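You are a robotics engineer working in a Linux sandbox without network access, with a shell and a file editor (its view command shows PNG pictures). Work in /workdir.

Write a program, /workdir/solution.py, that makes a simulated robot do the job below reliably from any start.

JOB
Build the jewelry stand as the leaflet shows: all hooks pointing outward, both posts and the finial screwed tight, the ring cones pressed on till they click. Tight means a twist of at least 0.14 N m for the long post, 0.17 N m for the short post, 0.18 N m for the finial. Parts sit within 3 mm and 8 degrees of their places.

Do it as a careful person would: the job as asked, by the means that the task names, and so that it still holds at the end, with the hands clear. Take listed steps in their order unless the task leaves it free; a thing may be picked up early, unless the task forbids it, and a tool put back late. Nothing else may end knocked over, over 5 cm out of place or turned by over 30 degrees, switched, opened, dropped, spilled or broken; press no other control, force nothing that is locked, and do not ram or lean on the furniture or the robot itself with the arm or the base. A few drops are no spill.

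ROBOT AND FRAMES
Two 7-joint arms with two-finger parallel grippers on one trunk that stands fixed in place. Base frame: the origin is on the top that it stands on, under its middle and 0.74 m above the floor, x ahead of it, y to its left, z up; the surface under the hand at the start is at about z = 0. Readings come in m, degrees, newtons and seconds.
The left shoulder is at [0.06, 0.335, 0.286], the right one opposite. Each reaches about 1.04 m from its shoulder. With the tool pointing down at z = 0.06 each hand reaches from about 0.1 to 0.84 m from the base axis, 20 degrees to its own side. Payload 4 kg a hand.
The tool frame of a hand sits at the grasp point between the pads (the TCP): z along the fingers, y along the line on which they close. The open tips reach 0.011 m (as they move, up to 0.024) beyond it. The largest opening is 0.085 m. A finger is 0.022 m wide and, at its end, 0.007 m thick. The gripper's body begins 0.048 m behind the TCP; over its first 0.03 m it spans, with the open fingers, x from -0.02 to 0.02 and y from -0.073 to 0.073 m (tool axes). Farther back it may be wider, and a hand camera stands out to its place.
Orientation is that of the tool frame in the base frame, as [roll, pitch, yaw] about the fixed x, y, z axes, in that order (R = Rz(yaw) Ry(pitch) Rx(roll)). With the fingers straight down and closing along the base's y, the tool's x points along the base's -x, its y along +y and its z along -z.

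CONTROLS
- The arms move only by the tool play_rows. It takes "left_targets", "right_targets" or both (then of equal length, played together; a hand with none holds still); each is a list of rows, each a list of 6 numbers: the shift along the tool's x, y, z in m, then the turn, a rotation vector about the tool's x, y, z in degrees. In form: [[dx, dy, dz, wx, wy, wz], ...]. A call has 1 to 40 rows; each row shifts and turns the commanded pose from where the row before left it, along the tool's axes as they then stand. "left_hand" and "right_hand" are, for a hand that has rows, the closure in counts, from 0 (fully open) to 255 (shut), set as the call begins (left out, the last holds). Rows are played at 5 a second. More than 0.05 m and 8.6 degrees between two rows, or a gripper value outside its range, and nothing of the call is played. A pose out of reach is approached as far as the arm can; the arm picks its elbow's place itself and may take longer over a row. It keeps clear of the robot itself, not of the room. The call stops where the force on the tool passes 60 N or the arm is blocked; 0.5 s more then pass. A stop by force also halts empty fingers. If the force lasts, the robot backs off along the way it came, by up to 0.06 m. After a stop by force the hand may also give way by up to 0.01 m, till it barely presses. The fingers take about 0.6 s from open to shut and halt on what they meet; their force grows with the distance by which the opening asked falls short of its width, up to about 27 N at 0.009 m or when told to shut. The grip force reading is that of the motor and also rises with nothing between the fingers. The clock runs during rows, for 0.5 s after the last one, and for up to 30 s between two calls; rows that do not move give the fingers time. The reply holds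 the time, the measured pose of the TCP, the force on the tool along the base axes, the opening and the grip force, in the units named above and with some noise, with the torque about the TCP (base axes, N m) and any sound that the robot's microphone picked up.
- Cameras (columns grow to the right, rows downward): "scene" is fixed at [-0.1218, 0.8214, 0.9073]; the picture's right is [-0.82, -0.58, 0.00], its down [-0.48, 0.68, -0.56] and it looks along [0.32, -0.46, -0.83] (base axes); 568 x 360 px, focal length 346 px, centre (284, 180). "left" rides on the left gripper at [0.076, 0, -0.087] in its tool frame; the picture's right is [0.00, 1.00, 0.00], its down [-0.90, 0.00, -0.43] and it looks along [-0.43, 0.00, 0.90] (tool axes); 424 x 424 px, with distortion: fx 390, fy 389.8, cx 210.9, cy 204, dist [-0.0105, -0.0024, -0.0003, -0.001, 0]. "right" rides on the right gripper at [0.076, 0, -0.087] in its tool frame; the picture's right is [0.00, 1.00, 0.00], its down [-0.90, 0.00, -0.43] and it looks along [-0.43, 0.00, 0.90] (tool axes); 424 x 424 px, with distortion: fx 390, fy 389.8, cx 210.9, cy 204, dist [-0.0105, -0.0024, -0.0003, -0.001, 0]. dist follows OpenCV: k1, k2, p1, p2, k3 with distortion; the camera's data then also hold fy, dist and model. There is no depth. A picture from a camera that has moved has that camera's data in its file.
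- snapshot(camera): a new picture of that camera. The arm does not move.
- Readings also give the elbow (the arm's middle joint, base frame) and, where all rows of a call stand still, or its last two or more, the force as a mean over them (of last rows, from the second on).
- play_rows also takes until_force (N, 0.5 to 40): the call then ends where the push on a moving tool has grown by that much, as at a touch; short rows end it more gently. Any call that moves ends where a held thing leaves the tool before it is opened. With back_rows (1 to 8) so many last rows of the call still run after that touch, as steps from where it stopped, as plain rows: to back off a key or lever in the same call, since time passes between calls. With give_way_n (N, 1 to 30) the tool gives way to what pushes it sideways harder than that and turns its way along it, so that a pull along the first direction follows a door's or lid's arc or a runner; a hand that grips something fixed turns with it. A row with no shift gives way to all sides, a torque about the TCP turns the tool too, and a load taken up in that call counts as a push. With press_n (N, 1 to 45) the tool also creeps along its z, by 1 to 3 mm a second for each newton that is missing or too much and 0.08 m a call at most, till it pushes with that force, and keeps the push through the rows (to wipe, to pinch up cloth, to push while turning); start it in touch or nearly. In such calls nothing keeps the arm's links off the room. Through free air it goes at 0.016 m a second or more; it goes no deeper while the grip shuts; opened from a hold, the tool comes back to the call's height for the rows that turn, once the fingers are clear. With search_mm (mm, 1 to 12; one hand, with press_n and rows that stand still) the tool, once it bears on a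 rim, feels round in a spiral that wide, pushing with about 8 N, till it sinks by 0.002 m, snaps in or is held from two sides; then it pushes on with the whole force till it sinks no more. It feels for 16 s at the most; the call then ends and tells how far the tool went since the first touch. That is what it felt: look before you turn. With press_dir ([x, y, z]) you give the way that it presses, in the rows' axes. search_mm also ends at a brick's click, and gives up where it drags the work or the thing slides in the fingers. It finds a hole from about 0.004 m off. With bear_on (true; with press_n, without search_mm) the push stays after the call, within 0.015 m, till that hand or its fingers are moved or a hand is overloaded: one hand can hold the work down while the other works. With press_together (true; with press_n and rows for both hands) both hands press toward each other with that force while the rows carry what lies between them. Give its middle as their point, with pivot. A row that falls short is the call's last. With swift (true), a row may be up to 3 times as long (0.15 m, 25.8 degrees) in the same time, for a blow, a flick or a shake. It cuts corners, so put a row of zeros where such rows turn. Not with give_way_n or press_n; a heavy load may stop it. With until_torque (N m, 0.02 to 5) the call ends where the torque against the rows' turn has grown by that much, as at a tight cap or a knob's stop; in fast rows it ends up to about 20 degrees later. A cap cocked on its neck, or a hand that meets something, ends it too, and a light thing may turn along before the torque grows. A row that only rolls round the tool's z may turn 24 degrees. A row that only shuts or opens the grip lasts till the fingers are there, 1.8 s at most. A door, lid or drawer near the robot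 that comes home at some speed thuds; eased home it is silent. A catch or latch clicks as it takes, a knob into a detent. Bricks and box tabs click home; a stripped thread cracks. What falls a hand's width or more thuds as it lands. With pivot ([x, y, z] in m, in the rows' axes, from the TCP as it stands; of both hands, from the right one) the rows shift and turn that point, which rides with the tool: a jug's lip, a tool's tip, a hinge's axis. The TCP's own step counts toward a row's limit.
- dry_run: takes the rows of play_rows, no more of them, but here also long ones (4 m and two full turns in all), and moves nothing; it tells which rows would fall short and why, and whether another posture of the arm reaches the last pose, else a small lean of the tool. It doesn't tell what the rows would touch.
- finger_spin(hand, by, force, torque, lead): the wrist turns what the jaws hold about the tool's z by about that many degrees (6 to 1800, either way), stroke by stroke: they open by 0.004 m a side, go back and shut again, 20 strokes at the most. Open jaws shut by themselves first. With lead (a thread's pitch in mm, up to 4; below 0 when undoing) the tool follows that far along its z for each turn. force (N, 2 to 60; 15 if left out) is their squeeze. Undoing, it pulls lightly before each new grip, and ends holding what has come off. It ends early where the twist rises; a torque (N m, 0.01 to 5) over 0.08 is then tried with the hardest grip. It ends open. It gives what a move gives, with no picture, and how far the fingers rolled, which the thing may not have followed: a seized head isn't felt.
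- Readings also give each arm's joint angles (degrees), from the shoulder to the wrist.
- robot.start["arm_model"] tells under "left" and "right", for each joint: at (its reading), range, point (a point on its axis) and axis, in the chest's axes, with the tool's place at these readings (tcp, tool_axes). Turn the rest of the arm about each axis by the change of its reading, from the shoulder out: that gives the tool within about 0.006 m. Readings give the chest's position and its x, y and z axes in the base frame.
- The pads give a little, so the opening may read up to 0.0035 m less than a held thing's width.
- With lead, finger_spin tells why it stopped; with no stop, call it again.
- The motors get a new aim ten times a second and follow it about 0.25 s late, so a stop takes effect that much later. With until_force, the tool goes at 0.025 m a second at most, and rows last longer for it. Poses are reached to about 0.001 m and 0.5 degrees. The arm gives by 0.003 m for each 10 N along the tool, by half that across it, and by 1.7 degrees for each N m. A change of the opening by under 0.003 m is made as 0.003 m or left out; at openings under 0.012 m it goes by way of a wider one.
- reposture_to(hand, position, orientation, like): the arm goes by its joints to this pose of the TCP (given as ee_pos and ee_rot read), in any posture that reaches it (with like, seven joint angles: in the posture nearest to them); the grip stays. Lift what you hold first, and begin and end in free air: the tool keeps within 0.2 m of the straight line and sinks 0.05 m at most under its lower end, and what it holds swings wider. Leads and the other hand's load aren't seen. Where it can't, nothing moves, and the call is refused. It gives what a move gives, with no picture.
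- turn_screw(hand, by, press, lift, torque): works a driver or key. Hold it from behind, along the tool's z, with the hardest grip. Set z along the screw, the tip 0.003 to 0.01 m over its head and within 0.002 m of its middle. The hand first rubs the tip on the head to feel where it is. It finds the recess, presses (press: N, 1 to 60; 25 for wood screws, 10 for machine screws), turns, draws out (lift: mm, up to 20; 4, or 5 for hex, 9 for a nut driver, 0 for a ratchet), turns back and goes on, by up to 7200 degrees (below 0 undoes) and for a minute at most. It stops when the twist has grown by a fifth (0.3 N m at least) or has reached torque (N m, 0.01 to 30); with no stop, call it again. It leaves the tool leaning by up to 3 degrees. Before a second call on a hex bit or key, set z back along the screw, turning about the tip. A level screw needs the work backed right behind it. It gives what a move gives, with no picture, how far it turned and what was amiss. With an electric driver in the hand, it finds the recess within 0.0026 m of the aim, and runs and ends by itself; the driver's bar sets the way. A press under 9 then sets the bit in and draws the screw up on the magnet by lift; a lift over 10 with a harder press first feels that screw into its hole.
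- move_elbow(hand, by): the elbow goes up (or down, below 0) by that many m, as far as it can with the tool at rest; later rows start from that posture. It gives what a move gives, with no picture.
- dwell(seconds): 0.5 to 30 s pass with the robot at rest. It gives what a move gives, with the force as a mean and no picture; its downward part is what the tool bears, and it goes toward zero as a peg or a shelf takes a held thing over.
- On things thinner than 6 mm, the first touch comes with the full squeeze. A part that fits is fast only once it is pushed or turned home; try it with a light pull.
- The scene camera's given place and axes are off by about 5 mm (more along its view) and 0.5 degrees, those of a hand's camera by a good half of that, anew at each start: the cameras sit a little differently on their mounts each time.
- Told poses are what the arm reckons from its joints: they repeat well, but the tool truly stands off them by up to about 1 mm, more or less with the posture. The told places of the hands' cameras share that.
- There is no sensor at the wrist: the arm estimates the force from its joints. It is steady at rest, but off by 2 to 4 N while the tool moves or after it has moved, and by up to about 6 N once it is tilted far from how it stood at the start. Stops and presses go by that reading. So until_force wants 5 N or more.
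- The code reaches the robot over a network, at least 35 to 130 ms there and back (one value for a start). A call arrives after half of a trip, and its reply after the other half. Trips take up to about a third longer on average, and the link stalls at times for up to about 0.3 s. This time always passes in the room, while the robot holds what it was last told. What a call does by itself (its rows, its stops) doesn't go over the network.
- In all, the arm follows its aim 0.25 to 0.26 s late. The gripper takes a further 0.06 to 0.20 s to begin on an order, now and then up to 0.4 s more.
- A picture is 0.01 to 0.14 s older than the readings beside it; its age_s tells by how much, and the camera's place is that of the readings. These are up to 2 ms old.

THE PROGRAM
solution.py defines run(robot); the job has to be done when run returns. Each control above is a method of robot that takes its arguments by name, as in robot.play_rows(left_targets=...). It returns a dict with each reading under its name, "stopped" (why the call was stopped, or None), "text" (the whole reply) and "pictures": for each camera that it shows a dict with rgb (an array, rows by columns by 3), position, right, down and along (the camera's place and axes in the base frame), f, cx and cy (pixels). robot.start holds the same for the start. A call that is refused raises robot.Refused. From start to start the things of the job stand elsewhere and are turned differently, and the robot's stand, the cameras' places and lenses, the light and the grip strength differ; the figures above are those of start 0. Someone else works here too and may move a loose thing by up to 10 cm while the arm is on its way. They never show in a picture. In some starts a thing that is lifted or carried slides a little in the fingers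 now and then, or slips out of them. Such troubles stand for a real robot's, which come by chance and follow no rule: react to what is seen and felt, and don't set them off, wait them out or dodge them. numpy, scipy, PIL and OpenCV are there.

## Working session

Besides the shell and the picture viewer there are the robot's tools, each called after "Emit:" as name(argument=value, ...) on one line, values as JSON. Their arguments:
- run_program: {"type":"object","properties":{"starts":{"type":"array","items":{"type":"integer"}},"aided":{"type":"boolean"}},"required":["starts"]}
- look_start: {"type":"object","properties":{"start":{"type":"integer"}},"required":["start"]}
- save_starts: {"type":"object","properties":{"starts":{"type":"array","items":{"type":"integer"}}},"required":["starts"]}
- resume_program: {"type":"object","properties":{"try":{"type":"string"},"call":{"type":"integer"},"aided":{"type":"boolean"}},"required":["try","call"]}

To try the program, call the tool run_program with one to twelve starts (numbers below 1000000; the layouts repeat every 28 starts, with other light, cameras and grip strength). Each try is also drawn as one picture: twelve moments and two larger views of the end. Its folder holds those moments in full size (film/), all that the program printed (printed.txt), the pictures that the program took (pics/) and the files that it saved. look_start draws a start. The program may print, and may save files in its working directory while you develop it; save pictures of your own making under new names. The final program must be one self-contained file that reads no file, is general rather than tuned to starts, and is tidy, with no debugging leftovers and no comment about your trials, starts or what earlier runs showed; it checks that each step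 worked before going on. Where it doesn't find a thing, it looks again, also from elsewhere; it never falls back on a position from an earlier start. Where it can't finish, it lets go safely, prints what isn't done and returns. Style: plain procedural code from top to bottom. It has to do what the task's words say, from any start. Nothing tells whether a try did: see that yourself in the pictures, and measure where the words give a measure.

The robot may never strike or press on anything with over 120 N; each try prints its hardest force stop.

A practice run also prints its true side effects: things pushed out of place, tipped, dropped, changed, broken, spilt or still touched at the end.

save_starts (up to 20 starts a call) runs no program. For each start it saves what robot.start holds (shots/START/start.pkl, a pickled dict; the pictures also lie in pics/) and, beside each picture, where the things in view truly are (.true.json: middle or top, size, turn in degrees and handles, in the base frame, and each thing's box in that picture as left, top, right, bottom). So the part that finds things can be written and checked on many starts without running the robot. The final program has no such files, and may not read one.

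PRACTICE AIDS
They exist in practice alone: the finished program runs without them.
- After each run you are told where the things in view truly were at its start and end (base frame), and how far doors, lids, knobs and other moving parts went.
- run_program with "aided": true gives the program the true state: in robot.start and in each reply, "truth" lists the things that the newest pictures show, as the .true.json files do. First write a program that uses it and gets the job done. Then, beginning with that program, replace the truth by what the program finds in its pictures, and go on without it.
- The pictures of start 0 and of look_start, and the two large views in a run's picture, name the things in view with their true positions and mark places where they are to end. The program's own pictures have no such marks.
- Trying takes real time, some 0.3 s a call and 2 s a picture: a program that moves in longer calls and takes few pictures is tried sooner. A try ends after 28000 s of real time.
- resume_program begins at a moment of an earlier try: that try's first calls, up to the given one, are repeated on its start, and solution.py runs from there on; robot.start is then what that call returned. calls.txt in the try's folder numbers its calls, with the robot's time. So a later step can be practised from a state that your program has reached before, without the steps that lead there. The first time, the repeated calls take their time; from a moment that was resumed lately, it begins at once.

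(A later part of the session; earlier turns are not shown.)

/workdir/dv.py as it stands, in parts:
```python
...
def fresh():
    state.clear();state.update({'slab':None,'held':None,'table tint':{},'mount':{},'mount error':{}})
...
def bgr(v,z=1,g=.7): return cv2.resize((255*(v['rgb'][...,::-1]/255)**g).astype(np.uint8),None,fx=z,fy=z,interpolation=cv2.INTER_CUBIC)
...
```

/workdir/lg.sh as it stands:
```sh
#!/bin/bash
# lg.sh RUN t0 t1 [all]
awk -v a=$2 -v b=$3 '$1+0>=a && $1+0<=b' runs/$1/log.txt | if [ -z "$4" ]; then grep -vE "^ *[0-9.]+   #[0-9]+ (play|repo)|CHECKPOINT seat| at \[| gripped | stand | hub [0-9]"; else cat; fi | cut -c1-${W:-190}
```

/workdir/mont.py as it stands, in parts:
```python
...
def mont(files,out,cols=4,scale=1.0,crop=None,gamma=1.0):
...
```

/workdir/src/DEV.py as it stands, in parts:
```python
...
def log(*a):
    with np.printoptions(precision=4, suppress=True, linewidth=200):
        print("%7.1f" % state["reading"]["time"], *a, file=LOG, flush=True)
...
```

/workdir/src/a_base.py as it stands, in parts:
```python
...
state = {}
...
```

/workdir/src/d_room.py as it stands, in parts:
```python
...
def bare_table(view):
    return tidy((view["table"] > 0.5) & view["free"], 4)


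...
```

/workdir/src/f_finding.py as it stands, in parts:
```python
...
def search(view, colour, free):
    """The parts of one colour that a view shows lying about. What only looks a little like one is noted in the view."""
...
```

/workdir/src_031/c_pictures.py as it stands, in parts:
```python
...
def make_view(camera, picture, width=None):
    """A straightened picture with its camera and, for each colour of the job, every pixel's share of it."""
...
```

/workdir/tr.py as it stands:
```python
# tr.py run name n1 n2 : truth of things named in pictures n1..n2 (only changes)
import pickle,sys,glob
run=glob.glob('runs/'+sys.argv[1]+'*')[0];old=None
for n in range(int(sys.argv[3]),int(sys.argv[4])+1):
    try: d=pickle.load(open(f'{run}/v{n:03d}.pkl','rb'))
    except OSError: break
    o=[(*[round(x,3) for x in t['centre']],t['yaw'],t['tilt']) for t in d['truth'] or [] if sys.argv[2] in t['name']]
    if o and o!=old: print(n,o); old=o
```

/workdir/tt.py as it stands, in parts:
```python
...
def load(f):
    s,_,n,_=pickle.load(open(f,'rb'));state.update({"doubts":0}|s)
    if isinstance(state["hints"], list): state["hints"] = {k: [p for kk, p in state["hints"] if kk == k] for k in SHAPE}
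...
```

View /workdir/tmp/a.png

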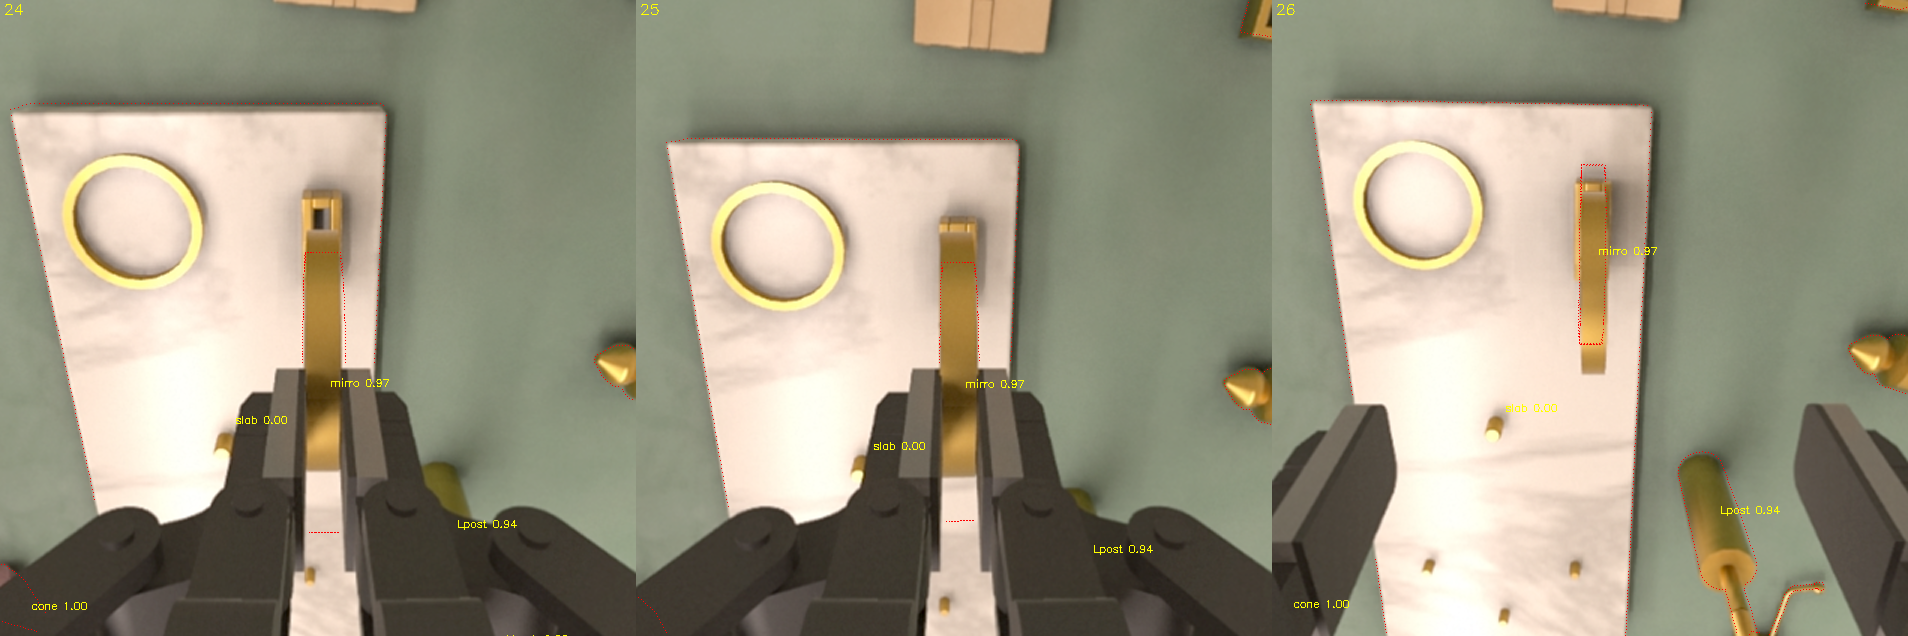

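```bash
cd /workdir && cat src/c_pictures.py; ./lg.sh 032_start71 1535 1640 | head -30
```

```text
# ---------------------------------------------------------------- pictures

def ramp(values, low, high):
    return np.clip((values - low) / (high - low), 0, 1).astype(np.float32)


def disc(radius):
    return cv2.getStructuringElement(cv2.MORPH_ELLIPSE, (2 * int(radius) + 1,) * 2)


def tidy(mask, radius):
    """A mask without its specks and thin streaks."""
    return cv2.morphologyEx(mask.astype(np.uint8), cv2.MORPH_OPEN, disc(max(1, radius)))


def table_tint(camera, tint, light):
    """The table's tint and brightness in this camera: those of the greenest large area seen lately."""
    smooth = cv2.blur(tint, (9, 9))
    green = -smooth.sum(2) / 2
    level = np.percentile(green[(light > 25) & (np.abs(smooth[..., 0] - smooth[..., 1]) < 0.2)], 92)
    chosen = (np.abs(green - level) < 0.04) & (np.abs(smooth[..., 0] - smooth[..., 1]) < 0.2)
    if (level > 0.11 and chosen.mean() > 0.15) or camera not in state["table tint"]:
        middle = np.median(smooth[chosen], 0) if level > 0.11 else np.array([-0.2, -0.17])
        chosen = np.linalg.norm(smooth - middle, axis=2) < 0.06
        state["table tint"][camera] = (np.median(smooth[chosen], 0), np.median(light[chosen])) if chosen.any() else (middle, 100)
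    return state["table tint"][camera]


def told_eye(picture):
    return make_pose(picture["position"], Rotation.from_matrix(np.array([picture["right"], picture["down"], picture["along"]]).T).as_matrix())


def make_view(camera, picture, width=None):
    """A straightened picture with its camera and, for each colour of the job, every pixel's share of it."""
    lens = np.array([[picture["f"], 0, picture["cx"]], [0, picture.get("fy", picture["f"]), picture["cy"]], [0, 0, 1]])
    rgb = cv2.undistort(np.array(picture["rgb"], np.uint8), lens, np.array(picture.get("dist", np.zeros(5)))).astype(np.float32)
    soft = cv2.GaussianBlur(rgb, (0, 0), 0.7) + 3
    tint = np.log(soft[..., [0, 2]] / soft[..., 1:2])
    middle, level = table_tint(camera, tint, soft[..., 1])
    red, blue, light = tint[..., 0] - middle[0], tint[..., 1] - middle[1], soft[..., 1] / level
    view = {"camera": camera, "rgb": rgb, "lens": lens, "told": told_eye(picture), "width": width, "light": light, "oddities": [],
            "shades": np.log(rgb + 0.25 * level),
            "table": ramp(np.hypot(red, blue), 0.14, 0.07),
            "brass": ramp(blue, -0.1, -0.4) * ramp(-blue - 0.8 * red, -0.06, 0.08),
            "wood": ramp(red, 0.22, 0.32) * ramp(blue, 0.0, -0.08) * ramp(-blue - 0.8 * red, 0.08, -0.04),
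            "pink": ramp(red, 0.24, 0.4) * ramp(blue, -0.05, 0.05),
            "teal": ramp(red, -0.06, -0.22),
            "marble": ramp(red, 0.04, 0.14) * ramp(blue, -0.16, -0.04) * ramp(red, 0.42, 0.32),
            "finger": ramp(red, 0.04, 0.16) * ramp(blue, -0.3, -0.1) * ramp(light, 1.7, 1.3)}
    size = 0.001 * lens[0, 0] / view["told"][2, 3]
    pale = tidy(sum(view[colour] for colour in ("table", "wood", "brass", "pink", "teal")) < 0.5, 2 * size)
    view["pale"] = tidy(cv2.morphologyEx(tidy(pale, 6 * size), cv2.MORPH_CLOSE, disc(7 * size)), 22 * size)
    view["pale"] = cv2.dilate(view["pale"], disc(11 * size)) & pale | view["pale"]
    others = view["pale"] | tidy(view["wood"] > 0.5, 3 * size) | tidy(view["pink"] + view["teal"] > 0.5, 2 * size)
    view["silver"] = ramp(np.hypot(np.maximum(red, 0), blue), 0.06, 0.17) * (1 - cv2.dilate(others, disc(3)))
    aim_view(view)
    return view


def aim_view(view):
    """Sets a view's camera from the calibration and marks the pixels that the fingers leave free."""
    camera = view["camera"]
    view["eye"] = view["told"] @ state["mount error"].get(camera, np.eye(4))
    view["free"] = np.ones(view["rgb"].shape[:2], np.uint8)
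    if view["width"] is not None:
        view["tool"] = view["told"] @ inverse(state["mount"][camera])
        fingers = silhouette(view, placed(pads(view["width"]) + finger_links(view["width"]), view["tool"]))
        view["free"] = 1 - cv2.dilate(fingers, disc(3 if camera in state["mount error"] else 20))
    view["slab"] = silhouette(view, placed(SHAPE["slab"], state["slab"]["pose"]) if state["slab"] else [])
    view["metal"] = np.maximum(view["brass"], view["silver"] * (1 - cv2.dilate(view["slab"], disc(4))))


def project(view, points):
    local = (points - view["eye"][:3, 3]) @ view["eye"][:3, :3]
    return local[:, :2] / np.maximum(local[:, 2:], 0.01) * np.diag(view["lens"])[:2] + view["lens"][:2, 2]


def back_project(view, pixels, height):
    """Where the rays through some pixels meet a level plane."""
    pixels = np.atleast_2d(pixels)
    rays = np.c_[(pixels - view["lens"][:2, 2]) / np.diag(view["lens"])[:2], np.ones(len(pixels))] @ view["eye"][:3, :3].T
    return view["eye"][:3, 3] + rays * (height - view["eye"][2, 3]) / np.minimum(rays[:, 2:], -0.01)


def paint(outlines, size):
    mask = np.zeros(size, np.uint8)
    for outline in outlines:
        cv2.fillConvexPoly(mask, cv2.convexHull(np.round(outline.clip(-9000, 9000) * 16).astype(np.int32)), 1, shift=4)
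    return mask


def silhouette(view, solids):
    return paint([project(view, solid) for solid in solids], view["free"].shape)


def pick_pixels(image, pixels):
    """The values of an image at whole pixels, and zero outside it."""
    column, row = np.round(pixels).astype(int).T
    inside = (column >= 0) & (column < image.shape[1]) & (row >= 0) & (row < image.shape[0])
    return np.where(inside, image[row.clip(0, image.shape[0] - 1), column.clip(0, image.shape[1] - 1)], 0)


def sample(image, pixels):
    return cv2.remap(image, pixels.astype(np.float32), None, cv2.INTER_LINEAR, borderMode=cv2.BORDER_REPLICATE)


def contour(view, solids, free):
    """Points along the outline that some solids show in a view, with their pixels, outward normals and the share in sight."""
    flats, points, normals = [project(view, solid) for solid in solids], [], []
    for solid, flat in zip(solids, flats):
        first = cv2.convexHull(flat.astype(np.float32), returnPoints=False).ravel()
        second = np.roll(first, -1)
        sides = flat[second] - flat[first]
        lengths = np.linalg.norm(sides, axis=1) + 1e-9
        ends = np.r_[0, np.cumsum(lengths)]
        along = np.linspace(0, ends[-1], int(np.clip(ends[-1] / 2, 4, 400)) + 2)[1:-1]
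        side = np.searchsorted(ends, along) - 1
        part = ((along - ends[side]) / lengths[side])[:, None]
        points.append(solid[first[side]] * (1 - part) + solid[second[side]] * part)
        normals.append(sides[side, ::-1] * [1, -1] / lengths[side, None])
    points, normals = np.vstack(points), np.vstack(normals)
    pixels = project(view, points)
    covered = paint([2 * flat + 0.5 for flat in flats], 2 * np.array(free.shape))
    outer = sum(pick_pixels(covered, 2 * (pixels + step * normals) + 0.5) for step in (1.2, 3)) == 0
    seen = outer & (pick_pixels(free, pixels + 3 * normals) > 0) & (pick_pixels(free, pixels - 2 * normals) > 0)
    return points[seen], pixels[seen], normals[seen], seen.sum() / max(1, outer.sum())


def creases(view, box, free):
    """Points along those edges of a box that show inside its outline, with their pixels and normals."""
    ray = view["eye"][:3, 3] - box
    corner = np.argmin(np.linalg.norm(ray, axis=1))
    edges = np.array([box[corner ^ bit] - box[corner] for bit in (1, 2, 4)])
    facing = -edges @ ray[corner] > 0.2 * np.linalg.norm(edges, axis=1) * np.linalg.norm(ray[corner])
    found = [np.zeros((0, 7))]
    for axis in np.flatnonzero(np.roll(facing, 1) & np.roll(facing, -1)):
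        side = np.diff(project(view, box[corner] + np.outer([0, 1], edges[axis])), axis=0)[0]
        points = box[corner] + np.outer(np.linspace(0.1, 0.9, int(np.linalg.norm(side) / 2.5) + 1), edges[axis])
        found.append(np.c_[points, project(view, points), np.tile(side[::-1] * [1, -1] / (np.linalg.norm(side) + 1e-9), (len(points), 1))])
    found = np.vstack(found)
    return np.split(found[pick_pixels(free, found[:, 3:5]) > 0], [3, 5], axis=1)


def find_sharp_edges(view, pixels, normals, reach):
    """How far along each normal there is a sharp edge of any colour that runs the right way, and whether there is one."""
    steps, tangents = np.arange(-reach - 1.5, reach + 1.51, 0.5), normals[:, None, ::-1] * [1, -1]
    strips = [sample(view["shades"], pixels[:, None] + steps[:, None] * normals[:, None] + side * tangents) for side in (-1.5, 0, 1.5)]
    profile = sum(strips) / 3
    across = np.linalg.norm(profile[:, 4:] - profile[:, :-4], axis=2)
    along = np.linalg.norm(strips[0] - strips[2], axis=2)[:, 2:-2]
    peaks = (across[:, 1:-1] >= np.maximum(across[:, :-2], across[:, 2:])) & (across[:, 1:-1] > np.maximum(along[:, 1:-1], 0.12))
    merit = peaks * np.minimum(across[:, 1:-1], 0.5) * (1 - 0.5 * (steps[3:-3] / reach) ** 2)
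    rows, best = np.arange(len(pixels)), merit.argmax(1)
    before, peak, after = [across[rows, best + offset] for offset in range(3)]
    return steps[3:-3][best] + np.clip(0.25 * (after - before) / (2 * peak - before - after + 1e-6), -0.3, 0.3), peaks.any(1)


def find_edges(view, colour, pixels, normals, reach):
    """How far along each normal the colour ends, and whether it does end there."""
    if colour == "sharp":
        return find_sharp_edges(view, pixels, normals, reach)
    steps = np.arange(-reach - 3, reach + 3.01, 0.5)
    shares = sample(view[colour], pixels[:, None] + steps[:, None] * normals[:, None])
    sums = np.cumsum(np.c_[np.zeros(len(shares)), shares], 1)
    at = np.arange(6, len(steps) - 6)
    drop = (sums[:, at] - sums[:, at - 4] - sums[:, at + 5] + sums[:, at + 1]) / 4
    best = np.argmax(drop * (1 - 0.3 * (steps[at] / reach) ** 2), 1)
    rough, fine = steps[at][best], np.arange(-2.5, 2.51, 0.5)
    colours = sample(view["rgb"], pixels[:, None] + (rough[:, None] + fine)[..., None] * normals[:, None])
    change = colours[:, :3].mean(1) - colours[:, -3:].mean(1)
    slopes = np.maximum(np.einsum("nsc,nc->ns", colours[:, :-2] - colours[:, 2:], change), 0) ** 2 + 1e-9
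    return rough + (slopes * fine[1:-1]).sum(1) / slopes.sum(1), drop.max(1) > 0.22


def fit(sights, pose, play, frame=None, reaches=(8, 5, 3, 2)):
    """Moves a pose until the outlines of its solids lie on the edges in the pictures.

    A sight is a view, a colour, solids and a mask of the usable pixels. The play tells how far the pose may be off, in
    millimetres along and degrees about the axes of the frame (by default level axes at the pose).
    Returns the pose, the share of the outline in sight that matches, and the share that is in sight."""
    frame = shift(*pose[:3, 3]) if frame is None else frame
    play = np.r_[np.array(play[:3]) / 1000, np.radians(play[3:])]
    local, twist = inverse(frame) @ pose, np.zeros(6)
    for reach in (*reaches, 0):
        pose = frame @ twist_pose(twist) @ local
        centre = frame[:3, 3] + frame[:3, :3] @ twist[:3]
        slopes, misses, total, shown = [np.zeros((0, 6))], [np.zeros(0)], 0, []
        for view, colour, solids, free in sights:
            points, pixels, normals, share = contour(view, placed(solids, pose), free)
            if colour == "sharp" and any(solids is SHAPE[kind] for kind in HOOKS):
                points, pixels, normals = map(np.vstack, zip((points, pixels, normals), creases(view, apply(pose, HOOK_BLOCK), free)))
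            total += len(points)
            shown.append(share)
            if len(points):
                miss, found = find_edges(view, colour, pixels, normals, reach or 2)
                points, pixels, normals = points[found], pixels[found], normals[found]
                pull = np.array([((project(view, points + 1e-5 * axis) - pixels) * normals).sum(1) for axis in np.eye(3)]).T / 1e-5
                slopes.append(np.c_[pull @ frame[:3, :3], np.cross(points - centre, pull) @ frame[:3, :3]] * play)
                misses.append(miss[found])
        slopes, misses, step = np.vstack(slopes), np.concatenate(misses), np.zeros(6)
        if not reach:
            return pose, (np.abs(misses) < 1.3).sum() / max(total, 8), max(shown)
        for _ in range(4):
            weights = 1 / (1 + ((misses - slopes @ step) / max(0.5, reach / 4)) ** 2)
            step = np.linalg.solve(slopes.T @ (slopes * weights[:, None]) + 2 * np.eye(6), slopes.T @ (weights * misses) - 2 * twist / play)
        twist = twist + step * play


def best_fit(sights, guesses, *options):
    return max([fit(sights, guess, *options) for guess in guesses], key=lambda result: result[1])
 1550.3   #569 picture 105 left
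 1550.3 TROUBLE the short hook is not where it was
 1550.3 CHECKPOINT short hook 569
 1550.3 PLAN short hook [('l', [1], 0, 9, [0.06, 0.57]), ('l', [1], 0, 578, [0.08, 0.58]), ('l', [77], 0, 2, [0.08, 0.58]), ('l', [77], 0, 81, [0.29, 0.3])]
 1554.5   #571 picture 106 left
 1554.5 spot short hook 0.752 1.0 [0.0611 0.5735 0.0068]
 1562.0 CHECKPOINT short hook 575
 1569.2   #577 picture 107 left
 1569.2 grip short hook 0.7228 [-0.0006 -0.0001 -0.0003] 2.054
 1577.7 CHECKPOINT short hook 581
 1577.7 PLAN short hook [('l', [77], 0, 1, [0.08, 0.58]), ('l', [77], 0, 80, [0.29, 0.3])]
 1586.6   #584 picture 108 left
 1586.6 TROUBLE the short hook is not where it was
 1586.6 CHECKPOINT short hook 584
 1586.6 PLAN short hook [('l', [1], 0, 8, [0.1, 0.58]), ('l', [1], 0, 577, [0.14, 0.56]), ('l', [77], 0, 5, [0.14, 0.56]), ('l', [77], 0, 80, [0.29, 0.3])]
 1590.7   #586 picture 109 left
 1590.7 spot short hook 0.78 1.0 [0.1    0.5757 0.0068]
 1598.0 CHECKPOINT short hook 590
 1605.2   #592 picture 110 left
 1605.2 grip short hook 0.767 [-0.0003 -0.     -0.0003] 1.5774
 1613.3 CHECKPOINT short hook 596
 1613.3 PLAN short hook [('l', [77], 0, 2, [0.14, 0.56]), ('l', [77], 0, 78, [0.29, 0.3])]
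 1622.1   #599 picture 111 left
 1622.1 TROUBLE the short hook is not where it was
 1622.1 CHECKPOINT short hook 599
 1622.1 PLAN short hook [('l', [5], 0, 10, [0.16, 0.55]), ('l', [5], 0, 620, [0.16, 0.56]), ('l', [77], 0, 2, [0.16, 0.56]), ('l', [77], 0, 77, [0.29, 0.3])]
 1625.7   #601 picture 112 left
 1625.7 spot short hook 0.715 1.0 [0.1546 0.5476 0.0068]
 1633.4 CHECKPOINT short hook 605
```

Emit:
save_starts(starts=[65])

```text
shots/65: start.pkl, pics/000_scene.true.json, pics/000_right.true.json, pics/000_left.true.json
```

```bash
cd /workdir && ./lg.sh 032_start71 1562 1587 all; python tr.py 032_start71 "short hook" 107 108;  python - <<'E'
import glob,re
for f in sorted(glob.glob('runs/02[6-9]*/log.txt')+glob.glob('runs/03*/log.txt')):
    L=[l for l in open(f) if not re.search(r'#\d+ |CHECKPOINT| at \[| stand | hub |GROWN|REFUSED',l)]
    out=[]
    for i,l in enumerate(L):
        m=re.search(r"PLAN (\w+) hook \[\('.', \[(\d+)\]",l)
        if m and 76<=int(m[2])<86 and ' grip ' in L[i-1]: out.append(m[1][0]+('+' if 'spot' in L[i+1] and 'gripped' in L[i+2] else '-'))
    if out: print(f[5:-8],*out,end='; ')
E
python - <<'E'
exec(open('/workdir/tt.py').read())
S=pickle.load(open('/workdir/shots/65/start.pkl','rb'))
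ims=[]
for c,p in S['pictures'].items():
    rgb=np.array(p['rgb'],np.float32);soft=cv2.GaussianBlur(rgb,(0,0),.7)+3;tint=np.log(soft[...,[0,2]]/soft[...,1:2]);sm=cv2.blur(tint,(9,9));g=-sm.sum(2)/2
    v=make_view(c,p);print(c,state['table tint'][c],np.percentile(g[(soft[...,1]>25)&(abs(sm[...,0]-sm[...,1])<.2)],92),bare_table(v).mean())
    ims+=[cv2.resize(bgr(v,1,1),(424,300))]
mont(ims,'/workdir/tmp/a.png',cols=3)
E
```

```text
 1562.0   #575 play_r l  [0.0819, 0.5922, 0.086] F [0.2, -0.5, -1.0] w 0.0144  
 1562.0 CHECKPOINT short hook 575
 1569.2   #576 repost l  [0.0608, 0.5902, 0.0962] F [1.7, -2.9, 0.6] w 0.0144 0.0 
 1569.2   #577 picture 107 left
 1569.2 grip short hook 0.7228 [-0.0006 -0.0001 -0.0003] 2.054
 1573.4   #578 play_r l {'uforce': 8} [0.061, 0.5898, 0.0395] F [0.5, -1.2, 2.0] w 0.0144  
 1574.9   #579 play_r l {'uforce': 6} [0.0616, 0.5903, 0.0359] F [0.4, -2.4, 0.7] w 0.0144  
 1575.9   #580 play_r l {'hand': 182} [0.0616, 0.5902, 0.0358] F [0.4, -2.5, 1.1] w 0.024  
 1577.7   #581 play_r l  [0.0616, 0.5905, 0.0958] F [0.5, -2.0, 1.0] w 0.024  
 1577.7 CHECKPOINT short hook 581
 1577.7 PLAN short hook [('l', [77], 0, 1, [0.08, 0.58]), ('l', [77], 0, 80, [0.29, 0.3])]
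 1585.1   #582 repost l  [0.0803, 0.5906, 0.096] F [0.4, -1.1, 1.3] w 0.024 3.0 
 1586.6   #583 play_r l {'hand': 0} [0.0803, 0.5906, 0.0958] F [0.3, -1.1, 1.4] w 0.0848  
 1586.6   #584 picture 108 left
 1586.6 TROUBLE the short hook is not where it was
 1586.6 CHECKPOINT short hook 584
 1586.6 PLAN short hook [('l', [1], 0, 8, [0.1, 0.58]), ('l', [1], 0, 577, [0.14, 0.56]), ('l', [77], 0, 5, [0.14, 0.56]), ('l', [77], 0, 80, [0.29, 0.3])]
107 [(0.29, 0.203, 0.174, -89.0, 0), (0.345, 0.259, 0.174, -2.0, 0), (0.08, 0.592, 0.07, 87.0, 34), (0.233, 0.259, 0.174, -179.0, 0)]
108 [(0.29, 0.203, 0.174, -89.0, 0), (0.345, 0.259, 0.174, -2.0, 0), (0.094, 0.594, 0.007, 134.0, 90), (0.233, 0.259, 0.174, -179.0, 0)]
029_start12 l+; 030_start24 l+ s- s- s+; 030_start26 s+; 030_start47 l+; 031_start56 s+; 031_start57 l+ l+ s+; 031_start58 s-; 031_start60 s-; 031_start63 l+; 031_start75 l+; 032_start68 l+; 032_start71 l+ s- s- s- s- s- s- s- s- s- s- s- s- s- s- s- s- s-; 032_start72 s-; 032_start73 l+; 032_start74 l+; 032_start77 l+ s- s+; scene (array([-0.2032, -0.1527], dtype=float32), np.float32(93.71518)) 0.0966823 0.0
right (array([-0.1499, -0.2104], dtype=float32), np.float32(111.383484)) 0.1945642 0.7342081256674974
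left (array([-0.1842, -0.2007], dtype=float32), np.float32(87.92154)) 0.2023138 0.32452051441794233
```

View /workdir/tmp/a.png

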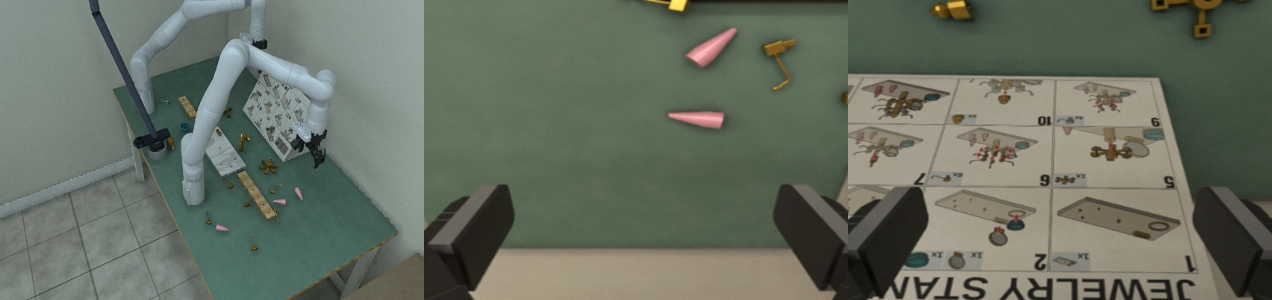

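Emit:
save_starts(starts=[1000,1001,1002,1003,1004,1005,1006,1007,1008,1009,1010,1011,1012,1013,1014,1015,1016,1017,1018,1019])

```text
shots/1000: start.pkl, pics/000_scene.true.json, pics/000_right.true.json, pics/000_left.true.json
shots/1001: start.pkl, pics/000_scene.true.json, pics/000_right.true.json, pics/000_left.true.json
shots/1002: start.pkl, pics/000_scene.true.json, pics/000_right.true.json, pics/000_left.true.json
shots/1003: start.pkl, pics/000_scene.true.json, pics/000_right.true.json, pics/000_left.true.json
shots/1004: start.pkl, pics/000_scene.true.json, pics/000_right.true.json, pics/000_left.true.json
shots/1005: start.pkl, pics/000_scene.true.json, pics/000_right.true.json, pics/000_left.true.json
shots/1006: start.pkl, pics/000_scene.true.json, pics/000_right.true.json, pics/000_left.true.json
shots/1007: start.pkl, pics/000_scene.true.json, pics/000_right.true.json, pics/000_left.true.json
shots/1008: start.pkl, pics/000_scene.true.json, pics/000_right.true.json, pics/000_left.true.json
shots/1009: start.pkl, pics/000_scene.true.json, pics/000_right.true.json, pics/000_left.true.json
shots/1010: start.pkl, pics/000_scene.true.json, pics/000_right.true.json, pics/000_left.true.json
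shots/1011: start.pkl, pics/000_scene.true.json, pics/000_right.true.json, pics/000_left.true.json
shots/1012: start.pkl, pics/000_scene.true.json, pics/000_right.true.json, pics/000_left.true.json
shots/1013: start.pkl, pics/000_scene.true.json, pics/000_right.true.json, pics/000_left.true.json
shots/1014: start.pkl, pics/000_scene.true.json, pics/000_right.true.json, pics/000_left.true.json
shots/1015: start.pkl, pics/000_scene.true.json, pics/000_right.true.json, pics/000_left.true.json
shots/1016: start.pkl, pics/000_scene.true.json, pics/000_right.true.json, pics/000_left.true.json
shots/1017: start.pkl, pics/000_scene.true.json, pics/000_right.true.json, pics/000_left.true.json
shots/1018: start.pkl, pics/000_scene.true.json, pics/000_right.true.json, pics/000_left.true.json
shots/1019: start.pkl, pics/000_scene.true.json, pics/000_right.true.json, pics/000_left.true.json
```

Emit:
save_starts(starts=[1020,1021,1022,1023,1024,1025,1026,1027,1028,1029,1030,1031,1032,1033,1034,1035,1036,1037,1038,1039])

```text
shots/1020: start.pkl, pics/000_scene.true.json, pics/000_right.true.json, pics/000_left.true.json
shots/1021: start.pkl, pics/000_scene.true.json, pics/000_right.true.json, pics/000_left.true.json
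shots/1022: start.pkl, pics/000_scene.true.json, pics/000_right.true.json, pics/000_left.true.json
shots/1023: start.pkl, pics/000_scene.true.json, pics/000_right.true.json, pics/000_left.true.json
shots/1024: start.pkl, pics/000_scene.true.json, pics/000_right.true.json, pics/000_left.true.json
shots/1025: start.pkl, pics/000_scene.true.json, pics/000_right.true.json, pics/000_left.true.json
shots/1026: start.pkl, pics/000_scene.true.json, pics/000_right.true.json, pics/000_left.true.json
shots/1027: start.pkl, pics/000_scene.true.json, pics/000_right.true.json, pics/000_left.true.json
shots/1028: start.pkl, pics/000_scene.true.json, pics/000_right.true.json, pics/000_left.true.json
shots/1029: start.pkl, pics/000_scene.true.json, pics/000_right.true.json, pics/000_left.true.json
shots/1030: start.pkl, pics/000_scene.true.json, pics/000_right.true.json, pics/000_left.true.json
shots/1031: start.pkl, pics/000_scene.true.json, pics/000_right.true.json, pics/000_left.true.json
shots/1032: start.pkl, pics/000_scene.true.json, pics/000_right.true.json, pics/000_left.true.json
shots/1033: start.pkl, pics/000_scene.true.json, pics/000_right.true.json, pics/000_left.true.json
shots/1034: start.pkl, pics/000_scene.true.json, pics/000_right.true.json, pics/000_left.true.json
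shots/1035: start.pkl, pics/000_scene.true.json, pics/000_right.true.json, pics/000_left.true.json
shots/1036: start.pkl, pics/000_scene.true.json, pics/000_right.true.json, pics/000_left.true.json
shots/1037: start.pkl, pics/000_scene.true.json, pics/000_right.true.json, pics/000_left.true.json
shots/1038: start.pkl, pics/000_scene.true.json, pics/000_right.true.json, pics/000_left.true.json
shots/1039: start.pkl, pics/000_scene.true.json, pics/000_right.true.json, pics/000_left.true.json
```

Emit:
save_starts(starts=[1040,1041,1042,1043,1044,1045,1046,1047,1048,1049,1050,1051,1052,1053,1054,1055,1056,1057,1058,1059])

```text
shots/1040: start.pkl, pics/000_scene.true.json, pics/000_right.true.json, pics/000_left.true.json
shots/1041: start.pkl, pics/000_scene.true.json, pics/000_right.true.json, pics/000_left.true.json
shots/1042: start.pkl, pics/000_scene.true.json, pics/000_right.true.json, pics/000_left.true.json
shots/1043: start.pkl, pics/000_scene.true.json, pics/000_right.true.json, pics/000_left.true.json
shots/1044: start.pkl, pics/000_scene.true.json, pics/000_right.true.json, pics/000_left.true.json
shots/1045: start.pkl, pics/000_scene.true.json, pics/000_right.true.json, pics/000_left.true.json
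shots/1046: start.pkl, pics/000_scene.true.json, pics/000_right.true.json, pics/000_left.true.json
shots/1047: start.pkl, pics/000_scene.true.json, pics/000_right.true.json, pics/000_left.true.json
shots/1048: start.pkl, pics/000_scene.true.json, pics/000_right.true.json, pics/000_left.true.json
shots/1049: start.pkl, pics/000_scene.true.json, pics/000_right.true.json, pics/000_left.true.json
shots/1050: start.pkl, pics/000_scene.true.json, pics/000_right.true.json, pics/000_left.true.json
shots/1051: start.pkl, pics/000_scene.true.json, pics/000_right.true.json, pics/000_left.true.json
shots/1052: start.pkl, pics/000_scene.true.json, pics/000_right.true.json, pics/000_left.true.json
shots/1053: start.pkl, pics/000_scene.true.json, pics/000_right.true.json, pics/000_left.true.json
shots/1054: start.pkl, pics/000_scene.true.json, pics/000_right.true.json, pics/000_left.true.json
shots/1055: start.pkl, pics/000_scene.true.json, pics/000_right.true.json, pics/000_left.true.json
shots/1056: start.pkl, pics/000_scene.true.json, pics/000_right.true.json, pics/000_left.true.json
shots/1057: start.pkl, pics/000_scene.true.json, pics/000_right.true.json, pics/000_left.true.json
shots/1058: start.pkl, pics/000_scene.true.json, pics/000_right.true.json, pics/000_left.true.json
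shots/1059: start.pkl, pics/000_scene.true.json, pics/000_right.true.json, pics/000_left.true.json
```

Emit:
save_starts(starts=[1060,1061,1062,1063,1064,1065,1066,1067,1068,1069,1070,1071,1072,1073,1074,1075,1076,1077,1078,1079])

```text
shots/1060: start.pkl, pics/000_scene.true.json, pics/000_right.true.json, pics/000_left.true.json
shots/1061: start.pkl, pics/000_scene.true.json, pics/000_right.true.json, pics/000_left.true.json
shots/1062: start.pkl, pics/000_scene.true.json, pics/000_right.true.json, pics/000_left.true.json
shots/1063: start.pkl, pics/000_scene.true.json, pics/000_right.true.json, pics/000_left.true.json
shots/1064: start.pkl, pics/000_scene.true.json, pics/000_right.true.json, pics/000_left.true.json
shots/1065: start.pkl, pics/000_scene.true.json, pics/000_right.true.json, pics/000_left.true.json
shots/1066: start.pkl, pics/000_scene.true.json, pics/000_right.true.json, pics/000_left.true.json
shots/1067: start.pkl, pics/000_scene.true.json, pics/000_right.true.json, pics/000_left.true.json
shots/1068: start.pkl, pics/000_scene.true.json, pics/000_right.true.json, pics/000_left.true.json
shots/1069: start.pkl, pics/000_scene.true.json, pics/000_right.true.json, pics/000_left.true.json
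shots/1070: start.pkl, pics/000_scene.true.json, pics/000_right.true.json, pics/000_left.true.json
shots/1071: start.pkl, pics/000_scene.true.json, pics/000_right.true.json, pics/000_left.true.json
shots/1072: start.pkl, pics/000_scene.true.json, pics/000_right.true.json, pics/000_left.true.json
shots/1073: start.pkl, pics/000_scene.true.json, pics/000_right.true.json, pics/000_left.true.json
shots/1074: start.pkl, pics/000_scene.true.json, pics/000_right.true.json, pics/000_left.true.json
shots/1075: start.pkl, pics/000_scene.true.json, pics/000_right.true.json, pics/000_left.true.json
shots/1076: start.pkl, pics/000_scene.true.json, pics/000_right.true.json, pics/000_left.true.json
shots/1077: start.pkl, pics/000_scene.true.json, pics/000_right.true.json, pics/000_left.true.json
shots/1078: start.pkl, pics/000_scene.true.json, pics/000_right.true.json, pics/000_left.true.json
shots/1079: start.pkl, pics/000_scene.true.json, pics/000_right.true.json, pics/000_left.true.json
```

```bash
cd /workdir && cat > t64.py <<'E'
exec(open('/workdir/tt.py').read())
R={'scene':[],'hand':[]}
for d in sorted(glob.glob('shots/*'),key=lambda d:int(d[6:])):
    S=pickle.load(open(d+'/start.pkl','rb'));fresh()
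    for c,p in S['pictures'].items():
        v=make_view(c,p);t=state['table tint'][c]
        R['scene' if c=='scene' else 'hand'].append((int(d[6:]),c=='left',*t[0],t[0][0]-t[0][1],-t[0].mean(),t[1],bare_table(v).mean()))
for k,r in R.items():
    r=np.array(r,float);print(k,len(r),r.mean(0)[2:],r.std(0)[2:])
    for col,name in ((4,'r-b'),(5,'green'),(6,'light'),(7,'share')):
        o=r[np.argsort(r[:,col])];print(' ',name,[(int(a[0]),round(float(a[col]),3)) for a in np.r_[o[:5],o[-3:]]])
E
python t64.py
```

```text
scene 109 [ -0.1914  -0.2001   0.0088   0.1958 102.2764   0.2803] [ 0.0399  0.0366  0.0699  0.0155 13.6475  0.0874]
  r-b [(1048, -0.159), (17, -0.149), (1016, -0.14), (1009, -0.135), (1054, -0.122), (1033, 0.134), (1018, 0.142), (1049, 0.197)]
  green [(1039, 0.162), (1002, 0.164), (11, 0.17), (1016, 0.17), (1010, 0.171), (1040, 0.224), (17, 0.227), (1063, 0.243)]
  light [(1037, 76.163), (21, 76.374), (1011, 78.516), (0, 78.517), (1039, 79.642), (1031, 132.66), (1033, 133.189), (1060, 135.218)]
  share [(65, 0.0), (1069, 0.097), (1002, 0.1), (1036, 0.102), (1045, 0.104), (1043, 0.492), (1035, 0.513), (1015, 0.514)]
hand 218 [-0.1895 -0.2013  0.0119  0.1954 98.6609  0.5507] [ 0.0346  0.0367  0.0649  0.0148 13.2741  0.1361]
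  r-b [(1016, -0.17), (19, -0.132), (1016, -0.129), (1009, -0.119), (1012, -0.119), (1071, 0.157), (1019, 0.166), (1018, 0.166)]
  green [(1039, 0.163), (1073, 0.164), (1037, 0.165), (15, 0.166), (1041, 0.168), (1063, 0.231), (1012, 0.234), (1065, 0.24)]
  light [(1071, 71.929), (1052, 74.821), (1018, 76.149), (10, 76.464), (1073, 77.339), (8, 135.676), (1057, 142.157), (1004, 146.773)]
  share [(1067, 0.154), (1039, 0.158), (1035, 0.208), (1061, 0.253), (25, 0.255), (1049, 0.834), (1005, 0.836), (13, 0.839)]
```

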